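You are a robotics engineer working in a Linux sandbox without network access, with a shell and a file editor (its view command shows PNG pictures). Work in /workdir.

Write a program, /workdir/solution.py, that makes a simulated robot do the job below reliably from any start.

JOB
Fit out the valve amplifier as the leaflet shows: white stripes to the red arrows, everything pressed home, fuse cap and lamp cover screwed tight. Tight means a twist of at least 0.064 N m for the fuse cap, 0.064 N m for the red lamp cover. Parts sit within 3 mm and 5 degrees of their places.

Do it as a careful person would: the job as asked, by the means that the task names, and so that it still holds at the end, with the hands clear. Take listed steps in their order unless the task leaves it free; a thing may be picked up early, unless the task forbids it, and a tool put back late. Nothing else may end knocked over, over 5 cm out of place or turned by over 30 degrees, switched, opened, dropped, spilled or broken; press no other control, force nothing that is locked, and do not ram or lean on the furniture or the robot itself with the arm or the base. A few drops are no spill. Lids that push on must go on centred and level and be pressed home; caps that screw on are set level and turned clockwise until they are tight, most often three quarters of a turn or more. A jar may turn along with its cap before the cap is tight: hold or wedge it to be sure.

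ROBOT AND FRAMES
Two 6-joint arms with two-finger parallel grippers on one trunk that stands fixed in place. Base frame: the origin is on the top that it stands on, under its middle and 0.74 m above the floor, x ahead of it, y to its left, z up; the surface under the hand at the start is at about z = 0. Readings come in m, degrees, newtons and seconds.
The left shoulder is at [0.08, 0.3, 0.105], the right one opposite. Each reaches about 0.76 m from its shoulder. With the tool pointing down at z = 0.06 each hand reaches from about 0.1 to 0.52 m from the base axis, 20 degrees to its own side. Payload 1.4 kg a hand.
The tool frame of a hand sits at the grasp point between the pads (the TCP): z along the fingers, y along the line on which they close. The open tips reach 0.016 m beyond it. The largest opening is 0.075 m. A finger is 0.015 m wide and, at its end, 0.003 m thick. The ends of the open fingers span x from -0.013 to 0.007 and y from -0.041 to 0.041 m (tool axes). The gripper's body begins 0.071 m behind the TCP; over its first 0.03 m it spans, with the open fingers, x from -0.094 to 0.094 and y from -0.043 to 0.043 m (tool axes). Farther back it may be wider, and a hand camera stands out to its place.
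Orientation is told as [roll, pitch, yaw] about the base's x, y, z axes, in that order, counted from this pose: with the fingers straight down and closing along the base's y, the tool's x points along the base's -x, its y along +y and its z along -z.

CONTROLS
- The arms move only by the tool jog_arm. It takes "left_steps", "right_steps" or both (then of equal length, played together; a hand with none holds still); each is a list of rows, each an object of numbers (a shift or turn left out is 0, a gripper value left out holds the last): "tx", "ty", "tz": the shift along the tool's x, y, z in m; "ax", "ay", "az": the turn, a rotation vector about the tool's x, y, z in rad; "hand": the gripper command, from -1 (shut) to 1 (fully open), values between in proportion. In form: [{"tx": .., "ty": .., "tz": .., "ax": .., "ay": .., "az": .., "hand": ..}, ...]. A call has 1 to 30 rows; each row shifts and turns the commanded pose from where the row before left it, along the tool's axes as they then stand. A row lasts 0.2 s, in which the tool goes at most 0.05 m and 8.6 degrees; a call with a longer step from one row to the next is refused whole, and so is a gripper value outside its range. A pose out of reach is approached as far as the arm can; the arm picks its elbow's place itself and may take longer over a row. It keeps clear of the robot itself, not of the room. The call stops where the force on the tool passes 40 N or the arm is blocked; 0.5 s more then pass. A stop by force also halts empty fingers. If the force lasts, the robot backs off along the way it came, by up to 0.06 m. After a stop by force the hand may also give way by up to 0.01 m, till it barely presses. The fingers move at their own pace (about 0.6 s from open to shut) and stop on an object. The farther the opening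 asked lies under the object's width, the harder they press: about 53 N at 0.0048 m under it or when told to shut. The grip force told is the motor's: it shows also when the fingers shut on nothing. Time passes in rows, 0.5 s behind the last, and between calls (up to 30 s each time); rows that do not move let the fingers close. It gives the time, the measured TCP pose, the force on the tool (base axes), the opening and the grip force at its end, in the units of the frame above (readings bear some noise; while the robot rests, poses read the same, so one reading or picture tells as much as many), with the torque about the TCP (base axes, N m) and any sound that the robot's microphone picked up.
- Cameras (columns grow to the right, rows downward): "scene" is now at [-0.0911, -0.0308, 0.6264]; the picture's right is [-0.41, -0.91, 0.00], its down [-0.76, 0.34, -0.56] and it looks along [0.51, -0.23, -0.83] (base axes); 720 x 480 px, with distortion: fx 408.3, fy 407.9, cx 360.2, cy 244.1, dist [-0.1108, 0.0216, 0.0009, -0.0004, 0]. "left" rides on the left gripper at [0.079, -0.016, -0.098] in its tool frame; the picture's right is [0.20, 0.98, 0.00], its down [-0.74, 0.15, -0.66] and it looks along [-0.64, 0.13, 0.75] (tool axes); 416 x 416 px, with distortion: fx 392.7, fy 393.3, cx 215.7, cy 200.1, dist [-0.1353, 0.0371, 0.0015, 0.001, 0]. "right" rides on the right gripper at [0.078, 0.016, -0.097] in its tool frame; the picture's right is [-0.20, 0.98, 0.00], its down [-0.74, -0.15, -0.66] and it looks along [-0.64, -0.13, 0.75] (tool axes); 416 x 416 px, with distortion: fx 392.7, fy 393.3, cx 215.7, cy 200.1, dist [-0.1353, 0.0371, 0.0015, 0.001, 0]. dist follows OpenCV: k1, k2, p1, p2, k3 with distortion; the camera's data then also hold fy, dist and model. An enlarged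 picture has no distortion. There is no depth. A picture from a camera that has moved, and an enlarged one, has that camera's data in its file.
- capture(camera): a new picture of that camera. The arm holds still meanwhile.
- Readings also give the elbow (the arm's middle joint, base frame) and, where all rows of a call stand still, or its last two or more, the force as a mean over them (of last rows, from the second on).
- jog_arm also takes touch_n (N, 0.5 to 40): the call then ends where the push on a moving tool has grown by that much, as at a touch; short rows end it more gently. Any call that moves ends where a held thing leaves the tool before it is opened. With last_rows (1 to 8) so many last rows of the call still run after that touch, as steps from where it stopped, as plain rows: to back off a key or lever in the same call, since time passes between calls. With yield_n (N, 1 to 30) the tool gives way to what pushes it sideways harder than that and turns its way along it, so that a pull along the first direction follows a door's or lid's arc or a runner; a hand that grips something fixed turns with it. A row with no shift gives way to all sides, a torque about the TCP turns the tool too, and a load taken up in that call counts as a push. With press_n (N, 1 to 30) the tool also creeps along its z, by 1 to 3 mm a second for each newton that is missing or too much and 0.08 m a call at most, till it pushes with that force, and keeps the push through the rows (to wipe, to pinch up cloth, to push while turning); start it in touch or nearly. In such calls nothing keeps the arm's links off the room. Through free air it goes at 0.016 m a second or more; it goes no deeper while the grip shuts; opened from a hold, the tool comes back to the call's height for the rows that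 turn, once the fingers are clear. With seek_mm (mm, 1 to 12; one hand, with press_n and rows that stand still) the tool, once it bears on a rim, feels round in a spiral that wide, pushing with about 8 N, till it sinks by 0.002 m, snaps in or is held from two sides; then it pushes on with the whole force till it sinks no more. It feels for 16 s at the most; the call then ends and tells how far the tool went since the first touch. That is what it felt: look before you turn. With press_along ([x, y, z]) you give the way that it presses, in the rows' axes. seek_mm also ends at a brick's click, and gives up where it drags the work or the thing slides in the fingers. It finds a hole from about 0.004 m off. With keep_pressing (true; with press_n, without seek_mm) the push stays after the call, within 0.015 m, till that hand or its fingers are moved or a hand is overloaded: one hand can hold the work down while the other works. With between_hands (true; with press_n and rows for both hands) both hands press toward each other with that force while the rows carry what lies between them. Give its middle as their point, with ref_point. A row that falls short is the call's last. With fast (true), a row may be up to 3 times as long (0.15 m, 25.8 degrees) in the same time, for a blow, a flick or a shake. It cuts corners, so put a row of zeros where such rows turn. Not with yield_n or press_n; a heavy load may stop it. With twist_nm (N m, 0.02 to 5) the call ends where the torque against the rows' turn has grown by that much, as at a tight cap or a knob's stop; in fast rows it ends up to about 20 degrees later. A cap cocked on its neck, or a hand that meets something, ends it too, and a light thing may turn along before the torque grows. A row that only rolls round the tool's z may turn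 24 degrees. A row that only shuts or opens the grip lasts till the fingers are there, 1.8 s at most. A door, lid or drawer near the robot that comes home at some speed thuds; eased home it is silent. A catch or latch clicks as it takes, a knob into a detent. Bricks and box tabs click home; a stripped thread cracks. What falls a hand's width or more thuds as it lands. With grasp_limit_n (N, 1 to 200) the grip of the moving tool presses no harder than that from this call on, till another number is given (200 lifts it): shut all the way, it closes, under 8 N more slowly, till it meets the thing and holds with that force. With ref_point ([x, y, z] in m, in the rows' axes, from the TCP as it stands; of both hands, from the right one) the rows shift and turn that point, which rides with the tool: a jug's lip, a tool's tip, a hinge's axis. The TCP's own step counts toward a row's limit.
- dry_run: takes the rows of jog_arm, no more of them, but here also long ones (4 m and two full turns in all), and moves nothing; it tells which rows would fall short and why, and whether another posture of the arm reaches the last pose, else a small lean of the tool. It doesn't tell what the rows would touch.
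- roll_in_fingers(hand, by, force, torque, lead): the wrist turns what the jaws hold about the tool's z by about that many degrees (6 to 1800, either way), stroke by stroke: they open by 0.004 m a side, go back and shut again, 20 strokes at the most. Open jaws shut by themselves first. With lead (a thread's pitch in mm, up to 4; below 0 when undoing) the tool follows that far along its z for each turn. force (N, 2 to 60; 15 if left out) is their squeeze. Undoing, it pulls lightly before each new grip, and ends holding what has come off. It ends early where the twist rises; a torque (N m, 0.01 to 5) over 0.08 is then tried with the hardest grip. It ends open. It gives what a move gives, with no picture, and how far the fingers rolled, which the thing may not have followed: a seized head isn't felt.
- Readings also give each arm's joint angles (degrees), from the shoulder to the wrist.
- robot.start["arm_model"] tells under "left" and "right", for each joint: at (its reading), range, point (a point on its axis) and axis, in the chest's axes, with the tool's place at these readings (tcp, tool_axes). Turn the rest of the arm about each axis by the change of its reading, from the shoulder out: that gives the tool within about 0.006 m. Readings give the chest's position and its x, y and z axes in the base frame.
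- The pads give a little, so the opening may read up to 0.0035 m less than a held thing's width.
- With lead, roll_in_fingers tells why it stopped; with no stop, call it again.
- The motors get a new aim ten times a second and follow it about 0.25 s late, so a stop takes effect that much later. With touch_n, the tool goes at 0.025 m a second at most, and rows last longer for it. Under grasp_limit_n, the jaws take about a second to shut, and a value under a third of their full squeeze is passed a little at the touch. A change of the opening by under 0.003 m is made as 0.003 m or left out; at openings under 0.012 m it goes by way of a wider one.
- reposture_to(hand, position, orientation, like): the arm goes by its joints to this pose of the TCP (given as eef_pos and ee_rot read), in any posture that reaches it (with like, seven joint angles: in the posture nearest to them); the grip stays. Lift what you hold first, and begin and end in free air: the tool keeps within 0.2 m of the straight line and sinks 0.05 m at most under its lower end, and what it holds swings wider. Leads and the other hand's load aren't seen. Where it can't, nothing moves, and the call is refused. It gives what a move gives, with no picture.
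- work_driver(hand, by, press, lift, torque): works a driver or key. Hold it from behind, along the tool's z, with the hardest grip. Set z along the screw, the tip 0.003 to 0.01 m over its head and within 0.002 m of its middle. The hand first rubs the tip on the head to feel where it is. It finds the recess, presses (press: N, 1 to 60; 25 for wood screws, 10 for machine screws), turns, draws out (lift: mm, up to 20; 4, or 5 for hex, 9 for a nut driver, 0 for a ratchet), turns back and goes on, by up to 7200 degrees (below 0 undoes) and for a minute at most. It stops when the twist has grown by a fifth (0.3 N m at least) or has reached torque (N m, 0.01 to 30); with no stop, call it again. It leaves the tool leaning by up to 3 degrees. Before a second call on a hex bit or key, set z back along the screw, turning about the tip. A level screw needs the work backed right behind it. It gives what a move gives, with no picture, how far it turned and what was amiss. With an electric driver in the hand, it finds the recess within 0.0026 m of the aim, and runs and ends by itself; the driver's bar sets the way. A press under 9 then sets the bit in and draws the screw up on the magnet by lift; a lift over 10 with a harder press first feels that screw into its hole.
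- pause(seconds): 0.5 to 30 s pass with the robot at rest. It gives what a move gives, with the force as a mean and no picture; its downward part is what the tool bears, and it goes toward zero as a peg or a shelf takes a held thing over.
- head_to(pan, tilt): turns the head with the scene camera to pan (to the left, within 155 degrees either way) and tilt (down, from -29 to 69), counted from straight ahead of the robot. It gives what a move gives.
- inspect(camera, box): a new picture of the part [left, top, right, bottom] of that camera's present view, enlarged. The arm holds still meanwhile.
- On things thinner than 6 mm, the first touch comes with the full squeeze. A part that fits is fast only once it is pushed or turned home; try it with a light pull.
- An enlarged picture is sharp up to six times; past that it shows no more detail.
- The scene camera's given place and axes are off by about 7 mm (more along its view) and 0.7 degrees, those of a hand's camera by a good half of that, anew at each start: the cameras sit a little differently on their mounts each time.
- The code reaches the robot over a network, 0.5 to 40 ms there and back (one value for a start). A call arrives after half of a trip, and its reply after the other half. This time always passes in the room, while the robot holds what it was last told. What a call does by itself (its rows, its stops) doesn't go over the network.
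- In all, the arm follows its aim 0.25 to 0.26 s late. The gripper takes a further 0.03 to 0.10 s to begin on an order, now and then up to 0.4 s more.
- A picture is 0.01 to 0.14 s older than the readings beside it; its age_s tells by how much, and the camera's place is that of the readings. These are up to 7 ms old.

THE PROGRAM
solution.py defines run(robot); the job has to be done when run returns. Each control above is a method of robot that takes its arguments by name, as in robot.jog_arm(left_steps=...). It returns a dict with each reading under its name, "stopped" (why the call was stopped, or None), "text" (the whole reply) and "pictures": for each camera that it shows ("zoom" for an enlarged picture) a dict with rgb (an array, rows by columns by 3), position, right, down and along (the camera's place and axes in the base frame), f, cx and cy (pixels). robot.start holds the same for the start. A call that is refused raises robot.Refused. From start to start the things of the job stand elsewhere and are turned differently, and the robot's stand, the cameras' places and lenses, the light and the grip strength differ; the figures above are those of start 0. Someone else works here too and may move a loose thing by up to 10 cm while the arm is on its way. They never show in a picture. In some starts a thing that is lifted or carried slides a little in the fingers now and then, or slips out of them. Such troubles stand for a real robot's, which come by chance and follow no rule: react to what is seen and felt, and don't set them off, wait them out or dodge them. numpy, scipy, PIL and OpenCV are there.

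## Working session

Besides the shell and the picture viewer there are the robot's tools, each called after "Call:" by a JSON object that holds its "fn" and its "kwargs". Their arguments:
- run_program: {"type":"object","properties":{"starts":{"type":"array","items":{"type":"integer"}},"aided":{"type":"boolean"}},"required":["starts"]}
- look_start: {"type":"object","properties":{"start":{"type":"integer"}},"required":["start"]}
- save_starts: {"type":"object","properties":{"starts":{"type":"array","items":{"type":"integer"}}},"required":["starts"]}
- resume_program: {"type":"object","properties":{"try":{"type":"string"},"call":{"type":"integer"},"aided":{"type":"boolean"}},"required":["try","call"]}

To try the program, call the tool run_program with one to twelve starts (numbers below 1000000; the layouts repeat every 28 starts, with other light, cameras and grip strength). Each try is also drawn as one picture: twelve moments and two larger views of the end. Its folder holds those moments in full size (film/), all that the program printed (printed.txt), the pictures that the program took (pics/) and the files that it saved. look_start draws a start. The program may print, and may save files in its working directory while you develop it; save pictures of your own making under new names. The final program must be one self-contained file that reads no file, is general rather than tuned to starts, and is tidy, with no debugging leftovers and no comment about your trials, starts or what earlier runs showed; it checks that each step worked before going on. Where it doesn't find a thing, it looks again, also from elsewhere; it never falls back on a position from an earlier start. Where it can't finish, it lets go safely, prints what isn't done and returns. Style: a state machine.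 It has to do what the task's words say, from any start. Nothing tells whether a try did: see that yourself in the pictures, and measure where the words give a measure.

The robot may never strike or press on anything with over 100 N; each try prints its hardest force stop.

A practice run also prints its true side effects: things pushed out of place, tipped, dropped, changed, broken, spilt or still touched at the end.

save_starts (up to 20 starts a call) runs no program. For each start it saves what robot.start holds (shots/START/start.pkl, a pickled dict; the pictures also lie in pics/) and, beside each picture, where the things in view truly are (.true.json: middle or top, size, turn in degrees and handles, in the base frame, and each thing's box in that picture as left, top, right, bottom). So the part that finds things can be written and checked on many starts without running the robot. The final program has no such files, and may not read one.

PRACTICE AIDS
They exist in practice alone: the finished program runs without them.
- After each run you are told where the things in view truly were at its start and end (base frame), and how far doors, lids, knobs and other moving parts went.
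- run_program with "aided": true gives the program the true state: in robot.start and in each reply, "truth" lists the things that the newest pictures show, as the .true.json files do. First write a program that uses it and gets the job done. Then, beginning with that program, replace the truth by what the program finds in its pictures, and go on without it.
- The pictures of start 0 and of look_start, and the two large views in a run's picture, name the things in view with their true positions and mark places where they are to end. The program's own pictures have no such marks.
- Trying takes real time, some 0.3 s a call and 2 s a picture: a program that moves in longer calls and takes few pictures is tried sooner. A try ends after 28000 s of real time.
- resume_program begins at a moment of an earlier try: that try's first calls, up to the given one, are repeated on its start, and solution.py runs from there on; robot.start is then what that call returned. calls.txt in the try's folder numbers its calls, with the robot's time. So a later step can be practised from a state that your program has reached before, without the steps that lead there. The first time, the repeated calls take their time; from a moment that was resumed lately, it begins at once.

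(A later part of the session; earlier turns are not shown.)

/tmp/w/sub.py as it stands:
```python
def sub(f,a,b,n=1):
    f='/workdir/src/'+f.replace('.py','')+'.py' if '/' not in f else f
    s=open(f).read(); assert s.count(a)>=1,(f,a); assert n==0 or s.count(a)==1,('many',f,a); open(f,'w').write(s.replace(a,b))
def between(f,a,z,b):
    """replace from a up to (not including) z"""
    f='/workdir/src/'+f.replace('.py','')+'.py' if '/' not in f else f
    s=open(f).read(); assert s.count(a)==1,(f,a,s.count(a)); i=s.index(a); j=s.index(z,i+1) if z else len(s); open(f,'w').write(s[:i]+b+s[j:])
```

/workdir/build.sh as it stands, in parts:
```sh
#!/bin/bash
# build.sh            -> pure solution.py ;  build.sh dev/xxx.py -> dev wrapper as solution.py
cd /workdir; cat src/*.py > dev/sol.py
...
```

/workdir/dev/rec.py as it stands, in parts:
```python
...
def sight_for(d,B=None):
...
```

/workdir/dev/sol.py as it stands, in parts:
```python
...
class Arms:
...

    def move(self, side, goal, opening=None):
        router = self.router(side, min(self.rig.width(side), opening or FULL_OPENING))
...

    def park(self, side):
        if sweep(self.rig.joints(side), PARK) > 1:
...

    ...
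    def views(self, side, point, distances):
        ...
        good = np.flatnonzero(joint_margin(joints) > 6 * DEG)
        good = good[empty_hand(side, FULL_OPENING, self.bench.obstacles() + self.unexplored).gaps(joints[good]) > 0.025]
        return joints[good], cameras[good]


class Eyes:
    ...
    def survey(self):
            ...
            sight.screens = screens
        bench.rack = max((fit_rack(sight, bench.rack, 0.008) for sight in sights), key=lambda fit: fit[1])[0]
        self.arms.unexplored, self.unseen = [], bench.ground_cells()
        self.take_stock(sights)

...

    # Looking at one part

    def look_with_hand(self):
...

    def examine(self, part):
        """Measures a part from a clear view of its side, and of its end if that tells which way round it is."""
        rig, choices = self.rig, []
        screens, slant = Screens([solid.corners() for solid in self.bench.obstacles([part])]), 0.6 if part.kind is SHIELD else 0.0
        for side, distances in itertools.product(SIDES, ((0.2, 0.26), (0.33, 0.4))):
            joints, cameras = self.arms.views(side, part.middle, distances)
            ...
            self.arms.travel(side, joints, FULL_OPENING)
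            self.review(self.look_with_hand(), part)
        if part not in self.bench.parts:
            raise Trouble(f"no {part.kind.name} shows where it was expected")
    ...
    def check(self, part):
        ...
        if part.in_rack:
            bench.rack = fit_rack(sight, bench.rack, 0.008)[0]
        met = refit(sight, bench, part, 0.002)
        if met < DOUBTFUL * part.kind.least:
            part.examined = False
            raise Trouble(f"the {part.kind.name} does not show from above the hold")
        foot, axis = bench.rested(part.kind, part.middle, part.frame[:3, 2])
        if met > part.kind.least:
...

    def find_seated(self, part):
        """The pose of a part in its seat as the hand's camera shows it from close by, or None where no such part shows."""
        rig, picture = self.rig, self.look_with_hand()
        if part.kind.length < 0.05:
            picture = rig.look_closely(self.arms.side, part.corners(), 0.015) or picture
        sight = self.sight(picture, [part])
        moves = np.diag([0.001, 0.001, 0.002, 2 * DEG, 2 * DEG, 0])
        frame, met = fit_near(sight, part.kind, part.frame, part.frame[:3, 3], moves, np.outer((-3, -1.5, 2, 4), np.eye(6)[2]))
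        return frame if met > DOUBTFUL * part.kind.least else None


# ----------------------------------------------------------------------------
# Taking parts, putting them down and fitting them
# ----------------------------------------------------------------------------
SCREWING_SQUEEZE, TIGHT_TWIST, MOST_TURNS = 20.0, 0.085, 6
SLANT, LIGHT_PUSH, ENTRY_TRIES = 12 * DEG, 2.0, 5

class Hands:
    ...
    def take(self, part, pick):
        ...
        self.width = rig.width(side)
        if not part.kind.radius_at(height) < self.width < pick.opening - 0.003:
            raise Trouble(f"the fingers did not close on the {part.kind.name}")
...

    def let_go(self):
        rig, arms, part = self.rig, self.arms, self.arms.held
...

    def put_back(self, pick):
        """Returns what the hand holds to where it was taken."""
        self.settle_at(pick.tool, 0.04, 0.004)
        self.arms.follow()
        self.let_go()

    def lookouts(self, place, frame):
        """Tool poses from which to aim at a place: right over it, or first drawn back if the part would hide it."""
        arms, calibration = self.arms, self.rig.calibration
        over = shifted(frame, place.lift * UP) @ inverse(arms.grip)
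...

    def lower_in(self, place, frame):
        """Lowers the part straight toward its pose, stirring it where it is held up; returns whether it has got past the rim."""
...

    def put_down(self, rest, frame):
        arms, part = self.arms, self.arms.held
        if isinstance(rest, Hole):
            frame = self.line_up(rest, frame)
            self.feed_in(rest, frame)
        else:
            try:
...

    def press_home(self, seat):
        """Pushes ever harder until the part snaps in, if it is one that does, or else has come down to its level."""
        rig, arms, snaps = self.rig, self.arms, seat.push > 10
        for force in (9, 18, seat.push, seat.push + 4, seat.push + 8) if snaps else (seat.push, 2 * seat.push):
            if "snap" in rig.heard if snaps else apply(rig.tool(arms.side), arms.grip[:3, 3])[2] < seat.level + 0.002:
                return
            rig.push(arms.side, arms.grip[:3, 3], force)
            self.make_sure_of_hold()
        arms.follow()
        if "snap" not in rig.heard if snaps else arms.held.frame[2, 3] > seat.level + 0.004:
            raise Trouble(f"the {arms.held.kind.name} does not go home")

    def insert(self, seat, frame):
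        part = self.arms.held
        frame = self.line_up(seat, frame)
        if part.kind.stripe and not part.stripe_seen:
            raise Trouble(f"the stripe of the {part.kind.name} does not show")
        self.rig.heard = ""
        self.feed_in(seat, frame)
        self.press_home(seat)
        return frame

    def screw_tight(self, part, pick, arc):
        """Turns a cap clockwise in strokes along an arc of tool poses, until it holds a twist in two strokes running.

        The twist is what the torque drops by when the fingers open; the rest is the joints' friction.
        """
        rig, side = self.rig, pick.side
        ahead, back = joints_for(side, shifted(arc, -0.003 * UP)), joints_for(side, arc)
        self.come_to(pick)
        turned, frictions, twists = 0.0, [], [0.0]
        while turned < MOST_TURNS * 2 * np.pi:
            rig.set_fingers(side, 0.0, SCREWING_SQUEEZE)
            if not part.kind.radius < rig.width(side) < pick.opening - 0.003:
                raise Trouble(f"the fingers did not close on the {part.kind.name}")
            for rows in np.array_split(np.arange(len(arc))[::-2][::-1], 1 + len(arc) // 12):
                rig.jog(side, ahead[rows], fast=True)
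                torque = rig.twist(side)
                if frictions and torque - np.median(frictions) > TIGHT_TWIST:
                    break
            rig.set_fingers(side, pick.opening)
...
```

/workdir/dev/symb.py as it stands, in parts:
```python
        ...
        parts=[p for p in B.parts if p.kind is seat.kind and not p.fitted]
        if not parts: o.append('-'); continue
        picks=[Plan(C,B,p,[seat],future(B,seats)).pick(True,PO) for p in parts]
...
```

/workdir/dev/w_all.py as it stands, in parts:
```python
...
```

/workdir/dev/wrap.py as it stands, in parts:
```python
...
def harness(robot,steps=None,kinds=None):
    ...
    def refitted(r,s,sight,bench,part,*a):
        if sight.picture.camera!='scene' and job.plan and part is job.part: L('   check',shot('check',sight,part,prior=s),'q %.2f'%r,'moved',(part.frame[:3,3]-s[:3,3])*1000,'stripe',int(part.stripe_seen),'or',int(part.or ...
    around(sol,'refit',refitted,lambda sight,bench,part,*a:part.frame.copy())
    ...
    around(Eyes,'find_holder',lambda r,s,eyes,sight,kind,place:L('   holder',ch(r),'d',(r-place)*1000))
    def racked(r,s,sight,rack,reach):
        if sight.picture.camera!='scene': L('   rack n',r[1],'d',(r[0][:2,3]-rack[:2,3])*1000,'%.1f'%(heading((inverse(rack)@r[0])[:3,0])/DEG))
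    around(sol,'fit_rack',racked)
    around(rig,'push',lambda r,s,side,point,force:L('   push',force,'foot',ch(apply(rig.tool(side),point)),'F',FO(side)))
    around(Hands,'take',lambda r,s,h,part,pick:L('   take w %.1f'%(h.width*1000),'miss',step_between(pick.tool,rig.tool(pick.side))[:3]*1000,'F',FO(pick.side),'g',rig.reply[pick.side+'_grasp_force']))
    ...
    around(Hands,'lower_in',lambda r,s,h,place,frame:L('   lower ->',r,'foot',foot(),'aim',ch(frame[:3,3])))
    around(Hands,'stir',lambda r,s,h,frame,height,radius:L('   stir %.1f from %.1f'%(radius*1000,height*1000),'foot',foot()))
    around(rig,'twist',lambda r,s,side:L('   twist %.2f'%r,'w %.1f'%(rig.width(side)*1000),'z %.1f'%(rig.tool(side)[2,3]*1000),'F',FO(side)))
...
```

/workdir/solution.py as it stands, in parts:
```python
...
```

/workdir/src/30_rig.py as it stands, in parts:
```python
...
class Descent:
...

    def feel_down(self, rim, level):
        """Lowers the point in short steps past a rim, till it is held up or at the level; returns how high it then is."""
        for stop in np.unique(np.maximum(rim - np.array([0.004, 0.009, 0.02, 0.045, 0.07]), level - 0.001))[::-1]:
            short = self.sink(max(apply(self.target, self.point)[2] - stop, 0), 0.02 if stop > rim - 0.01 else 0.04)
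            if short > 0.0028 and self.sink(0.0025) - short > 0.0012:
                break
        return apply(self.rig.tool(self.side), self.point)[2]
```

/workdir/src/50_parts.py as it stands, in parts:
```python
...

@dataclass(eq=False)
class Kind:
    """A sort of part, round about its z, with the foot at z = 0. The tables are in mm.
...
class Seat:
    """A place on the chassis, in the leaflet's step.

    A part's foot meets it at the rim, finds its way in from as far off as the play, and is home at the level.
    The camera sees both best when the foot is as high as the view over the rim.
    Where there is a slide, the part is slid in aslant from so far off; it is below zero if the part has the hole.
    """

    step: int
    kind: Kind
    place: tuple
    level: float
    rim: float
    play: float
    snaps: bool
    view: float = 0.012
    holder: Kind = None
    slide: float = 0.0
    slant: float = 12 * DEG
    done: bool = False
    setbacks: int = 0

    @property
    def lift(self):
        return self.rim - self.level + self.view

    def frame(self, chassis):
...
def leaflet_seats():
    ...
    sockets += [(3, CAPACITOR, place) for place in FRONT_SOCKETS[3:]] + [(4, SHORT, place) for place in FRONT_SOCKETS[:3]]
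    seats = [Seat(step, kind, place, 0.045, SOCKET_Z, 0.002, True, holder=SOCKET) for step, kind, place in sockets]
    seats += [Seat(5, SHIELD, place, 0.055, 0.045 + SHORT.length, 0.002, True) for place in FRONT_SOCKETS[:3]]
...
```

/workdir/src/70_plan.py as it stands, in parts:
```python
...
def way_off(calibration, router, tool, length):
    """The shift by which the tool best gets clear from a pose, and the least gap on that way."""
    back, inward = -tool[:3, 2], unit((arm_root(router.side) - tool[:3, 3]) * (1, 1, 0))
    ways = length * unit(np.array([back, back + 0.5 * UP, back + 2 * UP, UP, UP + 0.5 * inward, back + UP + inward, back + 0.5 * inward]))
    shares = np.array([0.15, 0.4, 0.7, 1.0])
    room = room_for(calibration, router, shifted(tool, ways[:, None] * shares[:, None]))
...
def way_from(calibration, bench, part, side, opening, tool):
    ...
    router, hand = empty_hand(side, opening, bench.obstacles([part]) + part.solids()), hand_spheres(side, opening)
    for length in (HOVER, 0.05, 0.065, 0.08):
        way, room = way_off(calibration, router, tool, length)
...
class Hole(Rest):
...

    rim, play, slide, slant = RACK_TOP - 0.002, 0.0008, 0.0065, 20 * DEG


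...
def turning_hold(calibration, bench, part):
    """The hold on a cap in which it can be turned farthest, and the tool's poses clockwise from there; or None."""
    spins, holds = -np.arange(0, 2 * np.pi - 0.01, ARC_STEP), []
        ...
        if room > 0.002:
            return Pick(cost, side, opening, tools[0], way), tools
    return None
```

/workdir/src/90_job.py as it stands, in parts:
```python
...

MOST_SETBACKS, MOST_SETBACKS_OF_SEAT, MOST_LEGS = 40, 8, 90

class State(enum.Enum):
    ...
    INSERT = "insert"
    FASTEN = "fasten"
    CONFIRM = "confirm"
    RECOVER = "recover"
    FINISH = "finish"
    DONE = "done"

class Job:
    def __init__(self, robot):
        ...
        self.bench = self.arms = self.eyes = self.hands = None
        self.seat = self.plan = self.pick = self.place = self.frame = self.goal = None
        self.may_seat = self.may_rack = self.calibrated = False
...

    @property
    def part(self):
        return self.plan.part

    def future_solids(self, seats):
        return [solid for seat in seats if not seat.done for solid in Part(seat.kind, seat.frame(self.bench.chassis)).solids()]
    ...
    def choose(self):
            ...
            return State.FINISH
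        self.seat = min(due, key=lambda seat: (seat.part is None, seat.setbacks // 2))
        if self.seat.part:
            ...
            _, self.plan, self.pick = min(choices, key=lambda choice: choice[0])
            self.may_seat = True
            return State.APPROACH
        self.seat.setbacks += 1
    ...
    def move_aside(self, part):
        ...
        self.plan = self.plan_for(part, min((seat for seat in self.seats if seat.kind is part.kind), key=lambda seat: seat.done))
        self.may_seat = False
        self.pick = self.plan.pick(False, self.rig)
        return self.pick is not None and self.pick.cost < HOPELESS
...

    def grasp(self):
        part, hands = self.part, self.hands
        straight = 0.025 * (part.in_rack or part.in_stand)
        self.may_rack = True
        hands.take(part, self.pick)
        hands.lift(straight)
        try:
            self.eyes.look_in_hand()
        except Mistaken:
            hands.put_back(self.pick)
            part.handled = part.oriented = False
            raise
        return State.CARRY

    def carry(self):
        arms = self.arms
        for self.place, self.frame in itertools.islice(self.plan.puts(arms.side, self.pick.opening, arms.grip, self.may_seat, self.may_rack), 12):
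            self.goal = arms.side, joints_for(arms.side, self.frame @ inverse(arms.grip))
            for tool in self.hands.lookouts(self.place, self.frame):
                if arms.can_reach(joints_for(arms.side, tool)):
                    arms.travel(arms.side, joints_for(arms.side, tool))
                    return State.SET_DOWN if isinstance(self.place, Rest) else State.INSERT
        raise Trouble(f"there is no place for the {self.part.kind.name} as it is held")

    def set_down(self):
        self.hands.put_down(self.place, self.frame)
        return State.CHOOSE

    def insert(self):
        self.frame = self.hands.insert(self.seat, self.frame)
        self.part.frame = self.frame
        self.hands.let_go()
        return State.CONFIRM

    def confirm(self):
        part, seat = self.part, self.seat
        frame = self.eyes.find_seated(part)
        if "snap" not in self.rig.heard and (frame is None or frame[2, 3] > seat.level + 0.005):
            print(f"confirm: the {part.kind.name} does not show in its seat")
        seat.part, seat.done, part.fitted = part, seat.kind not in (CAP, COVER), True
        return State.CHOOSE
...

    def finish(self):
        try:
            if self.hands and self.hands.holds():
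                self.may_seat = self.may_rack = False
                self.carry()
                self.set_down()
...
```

View /tmp/a.png

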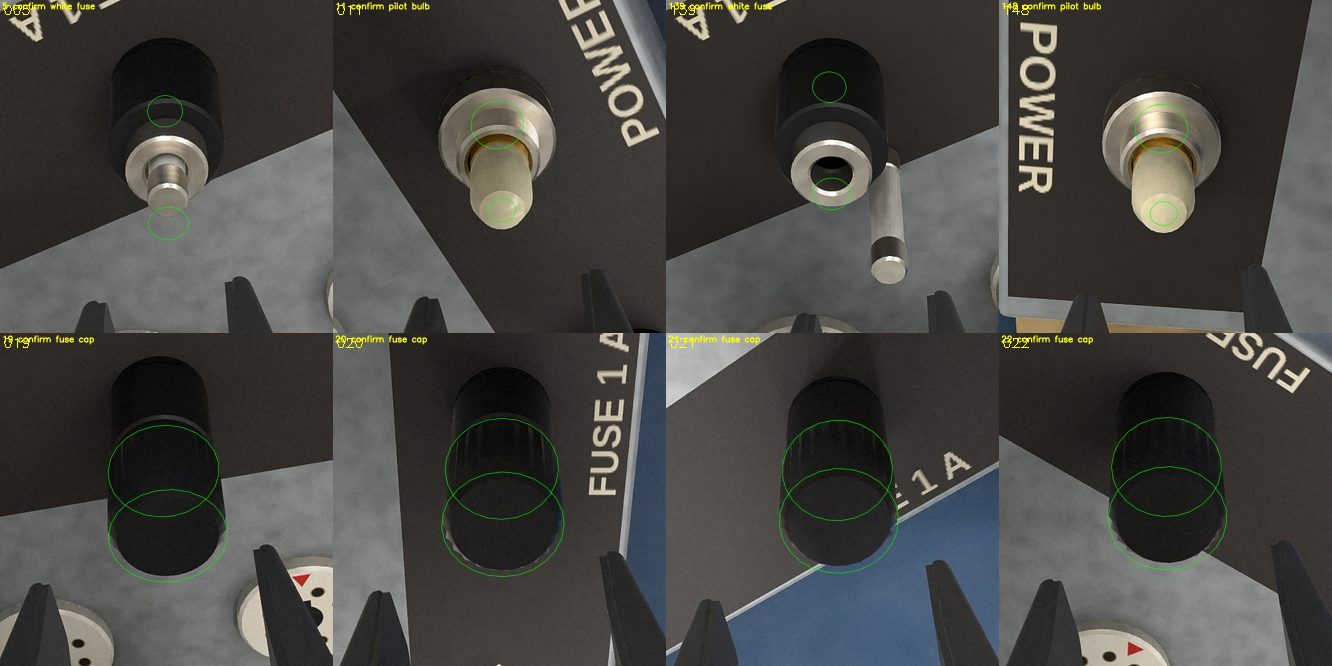

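```bash
cd /workdir; ./build.sh dev/w_all.py; cat > /tmp/w/fz.py <<'E'
import sys; sys.path.insert(0,'/workdir/dev')
from rec import *
for d in recs('02[45]_start[04]',['confirm'],['white fuse','bulb','cap','lamp']):
    k=KIND[d['kind']]
    if k is CAPACITOR: continue
    s=sight_for(d); F=d['prior'].copy(); out=[]
    for z in {FUSE:(.057,),BULB:(.057,),CAP:(.078,.075),COVER:(.066,.0635)}[k]:
        F[2,3]=z; moves=np.diag([0.001, 0.001, 0.001, 1*DEG, 1*DEG, 0])
        f,m=fit_near(s,k,F,F[:3,3],moves,2*circle(4)@np.eye(3,6))
        out.append('%.2f %s'%(m,np.round((f[:3,3]-F[:3,3])*1000,1)))
    mouth=np.append(F[:2,3],{FUSE:.081,BULB:.069}.get(k,.09))+.0015*circle(6)
    print(d['name'],d['kind'],out,sample(s.rgb,s.picture.project(mouth)).mean().round())
E
python /tmp/w/fz.py
```

```text
024_4#005 white fuse ['0.69 [-0.1  0.4  0. ]'] 175.0
024_4#011 pilot bulb ['0.85 [ 0.4 -0.2 -0.2]'] 98.0
024_4#019 fuse cap ['0.60 [ 1.  -0.1 -0.7]', '0.71 [ 1.  -0.  -0.7]'] 16.0
024_4#020 fuse cap ['0.52 [ 0.1 -0.2 -0.1]', '0.70 [0.2 1.2 0.1]'] 18.0
024_4#021 fuse cap ['0.62 [-0.5  0.  -2.8]', '0.54 [-0.8  0.2 -0.3]'] 21.0
024_4#022 fuse cap ['0.59 [-0.3 -0.  -1.5]', '0.67 [ 0.3  0.5 -0.4]'] 15.0
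024_4#023 fuse cap ['0.45 [-0.   0.2 -1.3]', '0.53 [ 0.7  0.1 -0.3]'] 16.0
025_0#139 white fuse ['0.37 [-1.1  1.6 -0.2]'] 72.0
025_0#148 pilot bulb ['0.82 [-0.2  0.2  0.5]'] 113.0
025_0#153 fuse cap ['0.62 [ 0.9  1.  -0.2]', '0.55 [-0.   0.2  0.4]'] 33.0
025_0#154 fuse cap ['0.34 [-1.8  0.5 -0. ]', '0.59 [ 0.3  2.6 -0.5]'] 24.0
025_0#155 fuse cap ['0.73 [ 0.6 -0.7 -1.1]', '0.74 [ 0.8 -1.2  1.2]'] 51.0
025_0#164 red lamp cover ['0.91 [-0.1 -1.2  0.8]', '0.57 [-0.  -1.2  0.4]'] 28.0
025_0#165 red lamp cover ['0.74 [-2.8  0.7  0.6]', '0.81 [-2.7 -0.3  1.2]'] 36.0
025_0#166 red lamp cover ['0.80 [-2.6 -0.1  0.2]', '0.80 [-2.4 -1.3  1.2]'] 32.0
```

```bash
cd /tmp/w; cat > ed3.py <<'E'
from sub import *
f='50_parts'
between(f,'''    """A place on the chassis, in the leaflet's step.''','''    @property
    def lift''','''    """A place on the chassis, in the leaflet's step.

    A part's foot meets it at the rim, finds its way in from as far off as the play, has to pass the ledge last,
    and is let go at the level, from where it may still drop. The camera sees both best when the foot is
    as high as the view over the rim. Where there is a slide, the part is slid in aslant from so far off;
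    it is below zero if the part has the hole.
    """

    step: int
    kind: Kind
    place: tuple
    rim: float
    ledge: float
    level: float
    play: float
    snaps: bool = False
    holder: Kind = None
    view: float = 0.012
    drop: float = 0.0
    slide: float = 0.0
    slant: float = 12 * DEG
    done: bool = False
    setbacks: int = 0

''')
between(f,'''    seats = [Seat(step, kind, place, 0.045''',None,'''    seats = [Seat(step, kind, place, SOCKET_Z, SOCKET_Z, 0.045, 0.002, True, SOCKET) for step, kind, place in sockets]
    seats += [Seat(5, SHIELD, place, 0.045 + SHORT.length, SOCKET_Z, 0.055, 0.002, True) for place in FRONT_SOCKETS[:3]]
    seats += [Seat(6, FUSE, FUSE_HOLDER, 0.081, 0.081, 0.063, 0.0005, holder=FUSE_POST, view=0.018, drop=0.006, slide=0.0022),
              Seat(6, BULB, LAMP_HOLDER, 0.069, 0.069, 0.057, 0.0007, holder=LAMP_POST, view=0.022, slide=0.0022),
              Seat(7, CAP, FUSE_HOLDER, 0.09, 0.082, 0.078, 0.0007, holder=FUSE_POST, view=0.018),
              Seat(7, COVER, LAMP_HOLDER, 0.083, 0.07, 0.066, 0.0007, holder=LAMP_POST, view=0.018)]
    return seats + [Seat(8, KNOB, place, 0.0685, 0.0685, 0.059, 0.001, True, SHAFT, slide=-0.0022) for place in SHAFTS]
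''')
f='70_plan'
sub(f,'''    rim, play, slide, slant = RACK_TOP - 0.002, 0.0008, 0.0065, 20 * DEG
''','''    rim = ledge = RACK_TOP - 0.002
    play, slide, slant = 0.0008, 0.0065, 20 * DEG
''')
sub(f,'''    """The shift by which the tool best gets clear from a pose, and the least gap on that way."""
    back, inward = -tool[:3, 2], unit((arm_root(router.side) - tool[:3, 3]) * (1, 1, 0))
    ways = length * unit(np.array([back, back + 0.5 * UP, back + 2 * UP, UP, UP + 0.5 * inward, back + UP + inward, back + 0.5 * inward]))
''','''    """The shift, between the fingers, by which the tool best gets clear from a pose, and the least gap on that way."""
    back, inward = -tool[:3, 2], unit((arm_root(router.side) - tool[:3, 3]) * (1, 1, 0))
    ways = np.array([back, back + 0.5 * UP, back + 2 * UP, UP, UP + 0.5 * inward, back + UP + inward, back + 0.5 * inward, back + 2 * inward])
    ways = length * unit(ways - np.outer(ways @ tool[:3, 1], tool[:3, 1]))
''')
between(f,'''    for length in (HOVER, 0.05, 0.065, 0.08):''','''@dataclass(eq=False)
class Rest''','''    way = None
    for length in (HOVER, 0.05, 0.065, 0.08):
        longer, room = way_off(calibration, router, tool, length)
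        if way is not None and room < 0:
            break
        way = longer
        if gaps(part.solids(), apply(shifted(tool, way), hand[:, :3]), hand[:, 3], floor=False) > 0.009:
            break
    return way, room


''')
f='30_rig'
between(f,'    def feel_down(',None,'''    def feel_down(self, rim, level):
        """Lowers the point in short steps past a rim, till it is held up or at the level; returns how high it then is."""
        for stop in np.unique(np.maximum(rim - np.r_[0.004, np.arange(0.009, 0.08, 0.01)], level - 0.001))[::-1]:
            short = self.sink(max(apply(self.target, self.point)[2] - stop, 0), 0.02 if stop > rim - 0.01 else 0.05)
            if short > 0.0028 and self.sink(0.0025) - short > 0.0012:
                break
        return apply(self.rig.tool(self.side), self.point)[2]
''')
f='80_eyes'
between(f,'    def move(self','    def park(self','''    def move(self, side, goal, opening=None, tries=3):
        router = self.router(side, min(self.rig.width(side), opening or FULL_OPENING))
        try:
            self.rig.jog(side, router.rows(router.route(self.rig.joints(side), goal)), opening, fast=True)
        except Astray:
            if tries == 1:
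                raise
            self.move(side, goal, opening, tries - 1)

''')
sub(f,'''        good = good[empty_hand(side, FULL_OPENING, self.bench.obstacles() + self.unexplored).gaps(joints[good]) > 0.025]
''','''        router = self.router(side, self.rig.width(side)) if self.held else empty_hand(side, FULL_OPENING, self.bench.obstacles() + self.unexplored)
        good = good[router.gaps(joints[good]) > 0.025]
''')
sub(f,'''        bench.rack = max((fit_rack(sight, bench.rack, 0.008) for sight in sights), key=lambda fit: fit[1])[0]
''','''        self.find_rack(max(sights, key=lambda sight: len(rack_holes(sight, bench.rack)[0])), 0.02)
''')
sub(f,'''    # Looking at one part
''','''    # Looking at the rack

    def find_rack(self, sight, doubt):
        """Measures the rack, which may be off by so much; returns whether enough of its holes show."""
        holes, pixels = rack_holes(sight, self.bench.rack)
        rack = self.rig.calibration.take_in_rack(sight.picture, self.bench.rack, holes, pixels, doubt) if len(holes) > 1 else None
        if rack is not None:
            self.bench.move_rack(rack)
        return rack is not None

    def look_at_rack(self, posture):
        """Measures the rack from above, past the held part, with the arm near to the posture in which it is to work there."""
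        rig, arms, side = self.rig, self.arms, self.arms.side
        holes = apply(self.bench.rack, np.insert(RACK_HOLES, 2, RACK_TOP + 0.002, axis=1))
        joints, cameras = arms.views(side, holes.mean(0), (0.24, 0.3))
        mount = rig.calibration.mount(side)
        points = apply(mount @ inverse(cameras), (holes[:, None] + 0.014 * circle(4)).reshape(-1, 3))
        hand = Screens(finger_corners(pose(), rig.width(side)) + [Part(arms.held.kind, arms.grip).corners()])
        lens, screens = rig.lenses[side], Screens([solid.corners() for solid in self.bench.obstacles([arms.held])])
        shows = lens.holds(lens.project(points, mount), 4) & ~hand.hide(mount[:3, 3], points)
        shows = shows.reshape(len(joints), -1, 4).all(-1)
        costs = abs(joints - posture) @ (3, 1, 1, 1, 2, 1) / (30 * DEG)
        near = np.argsort(costs - shows.sum(1))[:30]
        counts = [np.sum(shows[index] & ~screens.hide(cameras[index, :3, 3], holes)) for index in near]
        for index in near[np.argsort(costs[near] - 5 * np.sqrt(counts))][:9:4]:
            if arms.can_reach(joints[index]):
                arms.travel(side, joints[index])
                arms.follow()
                if self.find_rack(self.sight(self.look_with_hand()), 0.008):
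                    return

    # Looking at one part
''')
between(f,'    def examine(self','        rig, choices = self.rig, []','''    def view(self, part):
        """Brings a hand's camera to a clear view of a part's side, and of its end if that tells which way round it is."""
''')
between(f,'''            self.review(self.look_with_hand(), part)
''','''        if part not in self.bench.parts''','''
    def examine(self, part):
        self.view(part)
        self.review(self.look_with_hand(), part)
''')
sub(f,'''            bench.rack = fit_rack(sight, bench.rack, 0.008)[0]
''','''            self.find_rack(sight, 0.005)
''')
sub(f,'bench.rested(part.kind, part.middle, part.frame[:3, 2])','bench.rested(part)')
between(f,'    def find_seated(',None,'''    def find_seated(self, part):
        """A part in its seat as the hand's camera shows it from close by, or None where no such part shows."""
        rig, picture = self.rig, self.look_with_hand()
        if part.kind.length < 0.05:
            picture = rig.look_closely(self.arms.side, part.corners(), 0.015) or picture
        sight = self.sight(picture, [part])
        moves, starts = np.diag([0.001, 0.001, 0.0015, 1.5 * DEG, 1.5 * DEG, 0]), np.vstack([2 * circle(4), -1.5 * UP, 2.5 * UP])
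        frame, met = fit_near(sight, part.kind, part.frame, part.frame[:3, 3], moves, starts @ np.eye(3, 6))
        seen = Part(part.kind, frame)
        if part.kind.stripe:
            find_stripe(sight, seen)
        return seen if met > 0.85 * part.kind.least else None
''')

f='85_hands'
sub(f,'SLANT, LIGHT_PUSH, ENTRY_TRIES = 12 * DEG, 2.0, 5','''LIGHT_PUSH, PUSHES_IN_HAND, PUSHES_ON_TOP = 2.0, (9, 18, 23), (18, 25, 30, 34)
TRIES_ASIDE = (0.0, 0.0, 0.6, -0.6, 0.0)''')
sub(f,'''        if not part.kind.radius_at(height) < self.width < pick.opening - 0.003:''','''        if not 2 * part.kind.radius_at(height + np.array([-0.006, 0.006])).min() - 0.0037 < self.width < pick.opening - 0.003:''')
between(f,'    def lift(self','    def let_go(','''    def foot(self):
        return apply(self.rig.tool(self.arms.side), self.arms.grip[:3, 3])

    def push(self, force):
        return self.rig.push(self.arms.side, self.arms.grip[:3, 3], force)

    def lift(self, straight):
        """Draws the part straight up by so much, or else takes the best way into the clear; it is let go if it is stuck."""
        rig, side, part, start = self.rig, self.arms.side, self.arms.held, self.foot()[2]
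        tool = rig.tool(side)
        way = straight * UP if straight else way_off(rig.calibration, self.arms.router(side, self.width), tool, HOVER)[0]
        rig.glide(side, shifted(tool, way), 0.06)
        if self.foot()[2] < start + straight - 0.012 and self.push(-PUSHES_IN_HAND[-1]) < start + 0.006:
            self.let_go()
            raise Trouble(f"the {part.kind.name} is stuck")
        self.arms.follow()
        self.make_sure_of_hold()
        part.seat = None

''')
between(f,'    def put_back(','    def lookouts(','''    def put_back(self, pick):
        """Returns what the hand holds to where it was taken."""
        if np.linalg.norm(self.rig.tool(pick.side)[:3, 3] - pick.tool[:3, 3]) > 0.05:
            self.arms.travel(pick.side, joints_for(pick.side, shifted(pick.tool, pick.way)))
        self.settle_at(pick.tool, 0.04, 0.004)
        self.arms.follow()
        self.let_go()

''')
sub(f,'''                bench.rack = fit_rack(sight, bench.rack, 0.008)[0]
                foot = bench.hole_near(foot)
''','''                self.eyes.find_rack(sight, 0.002 if level is None else 0.004)
                self.arms.follow()
                foot = bench.hole_near(foot)
''')
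between(f,'    def lower_in(','    def put_down(','''    def tool_at(self, frame, height):
        """The tool's pose with the part over its own, and its foot so high."""
        return shifted(frame, (height - frame[2, 3]) * UP) @ inverse(self.arms.grip)

    def lower_in(self, place, frame):
        """Lowers the part straight toward its pose, stirring it where it is held up; returns whether it has got past the ledge.

        What goes over something is stirred at least once, as its ledge is too low to be told by the height alone.
        """
        rig, arms, level = self.rig, self.arms, frame[2, 3]
        descent = Descent(rig, arms.side, arms.grip[:3, 3], self.tool_at(frame, place.rim + 0.004))
        descent.hover_at(descent.target, place.play / 2)
        height, past = descent.feel_down(place.rim, level), place.ledge - min((place.ledge - level) / 2, 0.005)
        settled, in_vain = place.rim == place.ledge, 0
        while not (settled and height < past) and in_vain < 2 and not rig.latches():
            lower = self.stir(frame, height, 0.001 + 3 * place.play)
            settled, in_vain, height = lower < place.ledge, (in_vain + 1) * (lower > height - 0.003), lower
            if not in_vain and height > past:
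                descent.target = self.tool_at(frame, height)
                height = descent.feel_down(height, level)
        return height < past or rig.latches() != 0

    def stir(self, frame, height, radius):
        """Draws the foot to and fro through its place in ever new directions, under a light push; returns how high it then is."""
        side, foot, middle = self.arms.side, self.arms.grip[:3, 3], self.tool_at(frame, height)
        ways = np.repeat(circle(16)[7 * np.arange(9) % 16], 3, axis=0) * np.resize([0.4, 1, 1], 27)[:, None]
        self.rig.jog(side, [bent(side, joints_for(side, shifted(middle, radius * way)), foot, LIGHT_PUSH * (0.7 * way - 2 * UP))
                            for way in [*ways, 0 * UP]])
        return self.push(4 * LIGHT_PUSH)

    def slanted(self, place, frame, way, tilt, along, height):
        """The tool's pose with the part leaning by a share of the slant, and its foot so far along a way and so high."""
        turn = Rotation.from_rotvec(tilt * np.copysign(place.slant, place.slide) * np.cross(UP, way)).as_matrix()
        return pose(turn @ frame[:3, :3], np.append(frame[:2, 3], height) + along * way) @ inverse(self.arms.grip)

    def slides(self, place, frame):
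        """The ways along which the arm has room to slide the part in; best are those in the arm's own plane."""
        arms, reach = self.arms, abs(place.slide)
        across = link_frames(arms.side, joints_for(arms.side, self.tool_at(frame, place.rim)))[0][:3, 1]
        router = empty_hand(arms.side, self.width, self.bench.obstacles([arms.held]))
        for line in (np.cross(UP, across), across) if reach else ():
            ways = [way for way in (line, -line) if room_for(self.rig.calibration, router, np.array(
                [self.slanted(place, frame, way, 1, along, place.rim + up) for along, up in ((-reach, 0.015), (reach / 2, -0.003))])).min() > 0.002]
            if ways:
                return ways
        return []

    def slide_in(self, place, frame, way):
        """Draws the leaning part over the rim until its edge catches in the hole, and rights it; returns whether it is in."""
        rig, side, foot, reach = self.rig, self.arms.side, self.arms.grip[:3, 3], abs(place.slide)

        def posture(tilt, along, height, force=0 * UP):
            return bent(side, joints_for(side, self.slanted(place, frame, way, tilt, along * reach, height)), foot, force)

        top = place.rim + 0.003 + 1.5 * reach * np.sin(place.slant)
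        rig.jog(side, [posture(0, 0, top + 0.003), posture(0.5, -0.5, top + 0.005)])
        descent = Descent(rig, side, foot, self.slanted(place, frame, way, 1, -reach, top))
        descent.hover_at(descent.target, reach / 3)
        rig.jog(side, descent.lead + [posture(1, -1, (top + place.rim) / 2), posture(1, -1, place.rim - 0.001),
                                      posture(1, -1, place.rim - 0.001, -LIGHT_PUSH / 2 * UP)])
        touch = min(self.foot()[2], place.rim + 0.002) - 0.001
        drawing = [posture(1, 1.4 * share - 1, touch, LIGHT_PUSH * (share * way - UP)) for share in (0.25, 0.5, 0.75, 1)]
        righting = [posture(tilt, 0.4, touch - 0.002 * (1 - tilt), LIGHT_PUSH * (way - UP)) for tilt in (0.8, 0.6, 0.4, 0.2, 0, 0)]
        rig.jog(side, descent.lead * (1, 0, 0, 0, 1, 1) + (drawing + righting))
        height = self.push(2 * LIGHT_PUSH)
        if height > max(touch - 0.0028, place.rim - 0.005):
            return False
        rig.glide(side, shifted(rig.tool(side), min(frame[2, 3] - height - 0.001, -0.002) * UP), 0.025)
        return self.foot()[2] < max(touch - 0.0055, frame[2, 3] + 0.003)

    def feed_in(self, place, frame):
        """Gets the part into its place in light touches, with a new look after each miss; returns its pose there."""
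        self.rig.heard = ""
        for attempt, aside in enumerate(TRIES_ASIDE):
            ways = self.slides(place, frame)
            if ways:
                way = ways[attempt % len(ways)]
                is_down = self.slide_in(place, shifted(frame, aside * place.slide * np.cross(UP, ways[0])), way)
            else:
                is_down = self.lower_in(place, frame)
            if is_down and (isinstance(place, Hole) or np.linalg.norm((self.foot() - frame[:3, 3])[:2]) < 0.007):
                return frame
            sunk = place.rim - self.foot()[2]
            if sunk > 0.004:
                self.lift(sunk + 0.012)
            frame = self.aim(place, frame, None if sunk > 0.004 else place.rim)
        raise Trouble(f"the {self.arms.held.kind.name} does not go in")

''')
sub(f,'''            frame = self.line_up(rest, frame)
            self.feed_in(rest, frame)
''','''            frame = self.feed_in(rest, self.line_up(rest, frame))
''')
between(f,'    def press_home(','    def screw_tight(','''    def press_home(self, seat):
        """Pushes the part till it snaps in, as hard as fingers and wrist allow; or lightly to its level, if it does not snap."""
        rig, arms = self.rig, self.arms
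        if seat.snaps:
            for force in np.unique(np.minimum(PUSHES_IN_HAND, rig.most_push(arms.side, arms.grip[:3, 3]))):
                if not rig.latches():
                    self.push(force)
            if rig.latches() < 0:
                raise Trouble(f"the {seat.kind.name} has loosened what is under it")
        elif not any(self.foot()[2] < seat.level + 0.002 or self.push(force) < seat.level + 0.003 for force in (5, 10)):
            raise Trouble(f"the {seat.kind.name} does not go home")

    def insert(self, seat, frame):
        part = self.arms.held
        frame = self.line_up(seat, frame)
        if part.kind.stripe and not part.stripe_seen:
            raise Trouble(f"the stripe of the {part.kind.name} does not show")
        frame = self.feed_in(seat, frame)
        part.seat = seat
        self.press_home(seat)
        part.frame = frame
        self.let_go()
        part.frame = shifted(frame, -seat.drop * UP)

    def press_on_top(self, part, pick):
        """Pushes a part that is in its seat with the fingertips, ever harder, till it snaps."""
        rig, side, tips = self.rig, pick.side, TIP_Z * UP
        rig.heard, self.opening, above = "", pick.opening, shifted(pick.tool, 0.006 * UP)
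        rig.glide(side, shifted(above, 0.007 * UP))
        descent = Descent(rig, side, tips, above)
        descent.hover_at(above, 0.001)
        descent.sink(0.009)
        is_there = rig.push(side, tips, 9) > part.point(part.kind.length)[2] - 0.007
        for force in PUSHES_ON_TOP:
            if is_there and rig.latches() < 1:
                rig.push(side, tips, force)
        rig.ease(side)
        rig.glide(side, shifted(rig.tool(side), 0.008 * UP))
        self.back_off(part)
        if not is_there:
            raise Mistaken(f"no {part.kind.name} is under the fingertips")

''')
sub(f,'''            if not part.kind.radius < rig.width(side) < pick.opening - 0.003:
                raise Trouble(f"the fingers did not close on the {part.kind.name}")
''','''            if rig.width(side) < 0.0145:
                raise Mistaken(f"no {part.kind.name} is between the fingers")
''')

f='90_job'
sub(f,'= 40, 8, 90','= 60, 12, 110\nMOST_STRIPE_ERROR = 4 * DEG')
sub(f,'''    FASTEN = "fasten"
    CONFIRM = "confirm"
''','''    CONFIRM = "confirm"
    PRESS = "press"
    SCREW = "screw"
''')
between(f,'        self.seat = self.plan = self.pick','    def future_solids','''        self.seat = self.part = self.plan = self.pick = self.place = self.frame = self.goal = None
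        self.may_seat = self.calibrated = False
        self.failed_in = self.trouble = None
        self.setbacks = self.legs = self.rack_tries = self.seat_tries = 0

    def run(self):
        state = State.PREPARE
        while state is not State.DONE:
            try:
                state = getattr(self, state.value)()
            except Trouble as trouble:
                print(f"{state.value}: {trouble}")
                self.setbacks += 1
                if state is not State.RECOVER:
                    self.failed_in, self.trouble = state, trouble
                state = State.RECOVER if self.setbacks < MOST_SETBACKS else State.FINISH

''')
between(f,'        self.seat = min(due','        if not parts:','''        self.seat = min(due, key=lambda seat: (self.bench.part_in(seat) is None, seat.setbacks // 2))
        self.part = self.bench.part_in(self.seat)
        if self.part and self.part.fitted:
            return State.PRESS if self.seat.snaps else State.SCREW
        for part in self.bench.loose():
            if part.sure and not part.safe and self.gets_shut_in(part) and self.move_aside(part):
                return State.APPROACH
        parts = [self.part] if self.part else [part for part in self.bench.loose(self.seat.kind) if not part.seat]
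''')
sub(f,'''            self.may_seat = True
            return State.APPROACH''','''            self.part, self.may_seat = self.plan.part, True
            return State.APPROACH''')
sub(f,'''        self.may_seat = False
        self.pick = self.plan.pick(False''','''        self.part, self.may_seat = part, False
        self.pick = self.plan.pick(False''')
between(f,'    def grasp(self','    def finish(','''    def grasp(self):
        self.hands.take(self.part, self.pick)
        self.hands.lift(self.part.depth)
        self.eyes.look_in_hand()
        self.rack_tries, self.seat_tries = 2, (2 if self.part.kind.stripe else 3) * self.may_seat
        return State.CARRY

    def carry(self):
        arms = self.arms
        puts = self.plan.puts(arms.side, self.pick.opening, arms.grip, self.seat_tries > 0, self.rack_tries > 0)
        for self.place, self.frame in itertools.islice(puts, 12):
            self.goal = arms.side, joints_for(arms.side, self.frame @ inverse(arms.grip))
            for tool in self.hands.lookouts(self.place, self.frame):
                if arms.can_reach(joints_for(arms.side, tool)):
                    if isinstance(self.place, Hole):
                        self.eyes.look_at_rack(self.goal[1])
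                        self.hands.make_sure_of_hold()
                    arms.travel(arms.side, joints_for(arms.side, tool))
                    return State.SET_DOWN if isinstance(self.place, Rest) else State.INSERT
        self.hands.put_back(self.pick)
        raise Trouble(f"there is no place for the {self.part.kind.name} as it was held")

    def set_down(self):
        self.hands.put_down(self.place, self.frame)
        return State.CHOOSE

    def insert(self):
        self.hands.insert(self.seat, self.frame)
        return State.CONFIRM

    # Making a part fast in its seat

    def confirm(self):
        """Sees whether the part sits as it should. One that is still to be pressed or screwed will be felt for."""
        part, seat, latched = self.part, self.seat, self.rig.latches() > 0
        self.goal, seen = None, self.eyes.find_seated(part)
        if seen is None and part.kind in (FUSE, BULB):
            self.eyes.view(part)
            seen = self.eyes.find_seated(part)
            if seen is None:
                raise Mistaken(f"the {part.kind.name} does not show in its seat")
        if seen and seen.stripe_seen and not seat.redone:
            if abs(heading((inverse(seat.frame(self.bench.chassis)) @ seen.frame)[:3, 0])) > MOST_STRIPE_ERROR:
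                part.frame, part.fitted, seat.redone = along_axis(UP, part.frame[:3, 3], seen.frame[:3, 0]), False, True
                raise Trouble(f"the stripe of the {part.kind.name} is off the arrow")
        part.fitted, seat.done = True, latched if seat.snaps else part.kind in (FUSE, BULB)
        return State.CHOOSE

    def hover_at(self, pick):
        """Brings the hand to just short of a hold on the seated part; returns how far that shows from where it was expected."""
        part = self.part
        if pick is None:
            raise Trouble(f"there is no room to make the {part.kind.name} fast")
        part.shunned.append((pick.side, joints_for(pick.side, pick.tool)))
        self.arms.travel(pick.side, joints_for(pick.side, shifted(pick.tool, pick.way)), pick.opening)
        seen = self.eyes.find_seated(part)
        shift = (seen.middle - part.middle) * (1, 1, 0) if seen else 0 * UP
        pick.tool = shifted(pick.tool, shift)
        return shift

    def press(self):
        pick = pressing_hold(self.rig.calibration, self.bench, self.part)
        self.hover_at(pick)
        self.hands.press_on_top(self.part, pick)
        if self.rig.latches() < 1:
            self.part.fitted = False
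            raise Trouble(f"the {self.part.kind.name} does not snap home")
        return State.CONFIRM

    def screw(self):
        pick, arc = turning_hold(self.rig.calibration, self.bench, self.part)
        shift = self.hover_at(pick)
        self.hands.screw_tight(self.part, pick, shifted(arc, shift))
        self.seat.done = True
        return State.CHOOSE

    # When something has not worked

    def recover(self):
        rig, arms, hands, part = self.rig, self.arms, self.hands, self.part
        if not self.calibrated:
            return State.PREPARE if self.setbacks < 3 else State.FINISH
        if self.failed_in in (State.SURVEY, State.SEARCH, State.CHOOSE):
            return State.CHOOSE
        if self.goal:
            part.shunned.append(self.goal)
        part.setbacks += 1
        self.seat.setbacks += self.may_seat or part.seat is self.seat
        self.goal, mistaken = None, isinstance(self.trouble, Mistaken)
        if hands.holds() and self.failed_in is State.GRASP:
            part.handled, part.oriented = part.handled and not mistaken, part.oriented and not mistaken
            hands.put_back(self.pick)
        elif hands.holds():
            return self.carry_on()
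        elif self.failed_in not in (State.APPROACH, State.CONFIRM):
            if arms.held or part.fitted and mistaken:
                self.eyes.give_up(part)
            arms.held = None
            rig.set_fingers(arms.side, max(hands.opening, rig.width(arms.side)))
            hands.back_off(part)
        elif self.failed_in is State.CONFIRM and mistaken:
            self.eyes.give_up(part)
        part.examined = part.seat is not None
        return State.SEARCH

    def carry_on(self):
        """Takes the held part off the place where it has failed, to try there anew or somewhere else."""
        failed_in, self.failed_in = self.failed_in, State.CARRY
        if failed_in in (State.SET_DOWN, State.INSERT):
            self.rack_tries -= failed_in is State.SET_DOWN
            self.seat_tries -= failed_in is State.INSERT
            self.hands.lift(max(self.frame[2, 3] + self.place.lift - self.hands.foot()[2], 0.002))
            if failed_in is State.INSERT and self.part.kind is SHIELD and self.rig.latches() < 0:
                self.rig.heard, self.seat_tries = "", 0
                next(seat for seat in self.seats if seat.place == self.seat.place).done = False
        return State.CARRY

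''')
sub(f,'''                self.may_seat = self.may_rack = False
''','''                self.seat_tries = self.rack_tries = 0
''')
sub('50_parts','''    done: bool = False
''','''    done: bool = False
    redone: bool = False
''')
sub('70_plan','''            return Pick(cost, side, opening, tools[0], way), tools
    return None''','''            return Pick(cost, side, opening, tools[0], way), tools
    return None, None''')
sub('70_plan','''and the tool's poses clockwise from there; or None."""''','''and the tool's poses clockwise from there; or None for both."""''')
E
python ed3.py; cd /workdir; python - <<'E'
s=open('dev/wrap.py').read()
a=s.index("    def racked("); b=s.index("    around(rig,'push'")
s=s[:a]+'''    around(sol,'rack_holes',lambda r,s,*a:Q.update(holes=len(r[0])))
    def racked(r,s,eyes,sight,doubt):
        B=job.bench; c=sight.picture.camera; d=(sight.picture.frame@inverse(s[1]))
        L('   rack',c,'n',Q['holes'],r,'el %.0f'%(np.arcsin(-sight.picture.frame[2,2])/DEG),'d',(B.rack[:2,3]-s[0][:2,3])*1000,'%.1f'%(heading((inverse(s[0])@B.rack)[:3,0])/DEG),'cam moved',(apply(d,B.rack[:3,3])-B.rack[:3,3])*1000,Rotation.from_matrix(d[:3,:3]).as_rotvec()/DEG)
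    around(Eyes,'find_rack',racked,lambda eyes,sight,doubt:(job.bench.rack.copy(),sight.picture.frame.copy()))
'''+s[b:]
s=s.replace("around(Hands,'stir',lambda r,s,h,frame,height,radius:L('   stir %.1f from %.1f'%(radius*1000,height*1000),'foot',foot()))","around(Hands,'stir',lambda r,s,h,frame,height,radius:L('   stir %.1f from %.1f'%(radius*1000,height*1000)))\n    around(Descent,'hover_at',lambda r,s,d,*a:L('   hover miss',d.miss()*1000))")
s=s.replace("if sight.picture.camera!='scene' and job.plan and part is job.part:","if sight.picture.camera!='scene' and part is job.part:")
open('dev/wrap.py','w').write(s)
E
sed -n '/def recover/,/def finish/p' src/90_job.py | head -5; ./build.sh dev/w_all.py; python -c "
import sys; sys.path.insert(0,'dev'); import sol"; cat dev/symb.py | head -60
```

```text
    def recover(self):
        rig, arms, hands, part = self.rig, self.arms, self.hands, self.part
        if not self.calibrated:
            return State.PREPARE if self.setbacks < 3 else State.FINISH
        if self.failed_in in (State.SURVEY, State.SEARCH, State.CHOOSE):
from data import *
KIND={k.name:k for k in KINDS}; LAY=pickle.load(open('/workdir/dev/layouts.pkl','rb'))
def bench_of(i):
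    d=LAY[i]; B=Bench(d['chassis']); B.rack,B.tray,B.leaflet=d['rack'],d['tray'],d['leaflet']; B.parts=[Part(KIND[n],resting_frame(f[:3,3],f[:3,2]),stripe_seen=True) for n,f in d['parts']]
    return B,Calibration(pickle.load(open(f'/workdir/shots/{i}/start.pkl','rb')))
def future(B,seats): return [s for seat in seats if not seat.done for s in Part(seat.kind,seat.frame(B.chassis)).solids()]
class PO:
    joints=lambda s:PARK
    would_reach=lambda s,t:own_arm_gaps(s,joints_for(s,t))[0]>-.012
def leg(B,C,p,seat,seats,may):
    pl=Plan(C,B,p,[seat],future(B,seats)); pk=pl.pick(may,PO)
    if not pk or pk.cost>HOPELESS: return ('NOPICK' if not pk else 'NOPLAN(seat %.1f)'%pl.to_seat.min())+str(apply(inverse(B.chassis),p.middle)[:2]*100),None
    grip=inverse(pk.tool)@p.frame; ch=next(pl.puts(pk.side,pk.opening,grip,may,True),None)
    if not ch: return 'NOPUT',None
    where,p.frame=ch; T=inverse(grip); lean=np.arctan2(-(spun(-heading(T[:3,1])-np.pi/2)@T)[0,2],-T[2,2])/DEG
    return '%s%s%.0f%s '%('!'*int(pk.cost>7),pk.side[0],lean,'S' if isinstance(where,Seat) else 'h' if isinstance(where,Hole) else 's' if p.stands else 'l'),where
def exposed(B,C,p,seats):
    step=min(s.step for s in seats if s.kind is p.kind)
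    before=[x for s in seats if not s.done and s.step<=step and not(s.kind is p.kind and sum(q.kind is p.kind and not q.done for q in seats)==1) for x in Part(s.kind,s.frame(B.chassis)).solids()]
    if gaps(before,p.middle+[[0,0,.05]],.09,floor=False)>.05: return False
    return Reaches(C,B.obstacles([p])+before,p,[rest_of(p)[0]],grasps_of(p.kind),.3).cost.min(initial=9)>1.1
if __name__=='__main__':
  for i in map(int,sys.argv[1:]):
    B,C=bench_of(i); seats=leaflet_seats(); t0=time.time(); o=[]; legs=0
    for p in B.parts:
        if exposed(B,C,p,seats):
            t,w=leg(B,C,p,[s for s in seats if s.kind is p.kind][0],seats,False); legs+=1; o.append('*'+p.kind.name[:4]+':'+t.strip())
    for seat in seats:
        parts=[p for p in B.parts if p.kind is seat.kind and not p.fitted]
        if not parts: o.append('-'); continue
        picks=[Plan(C,B,p,[seat],future(B,seats)).pick(True,PO) for p in parts]
        k=min(range(len(parts)),key=lambda k:picks[k].cost if picks[k] else 99); p=parts[k]; txt=seat.kind.name.split()[0][:4]+seat.kind.name.split()[1][:2]+':'
        for n in range(6):
            t,where=leg(B,C,p,seat,seats,True); txt+=t; legs+=1
            if not isinstance(where,Rest): break
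        else: txt+='LOOP'
        p.frame=seat.frame(B.chassis); p.fitted=seat.done=True; o.append(txt.strip())
    print(i,'legs',legs,'%.0fs'%(time.time()-t0),'|'.join(o),flush=True)
```

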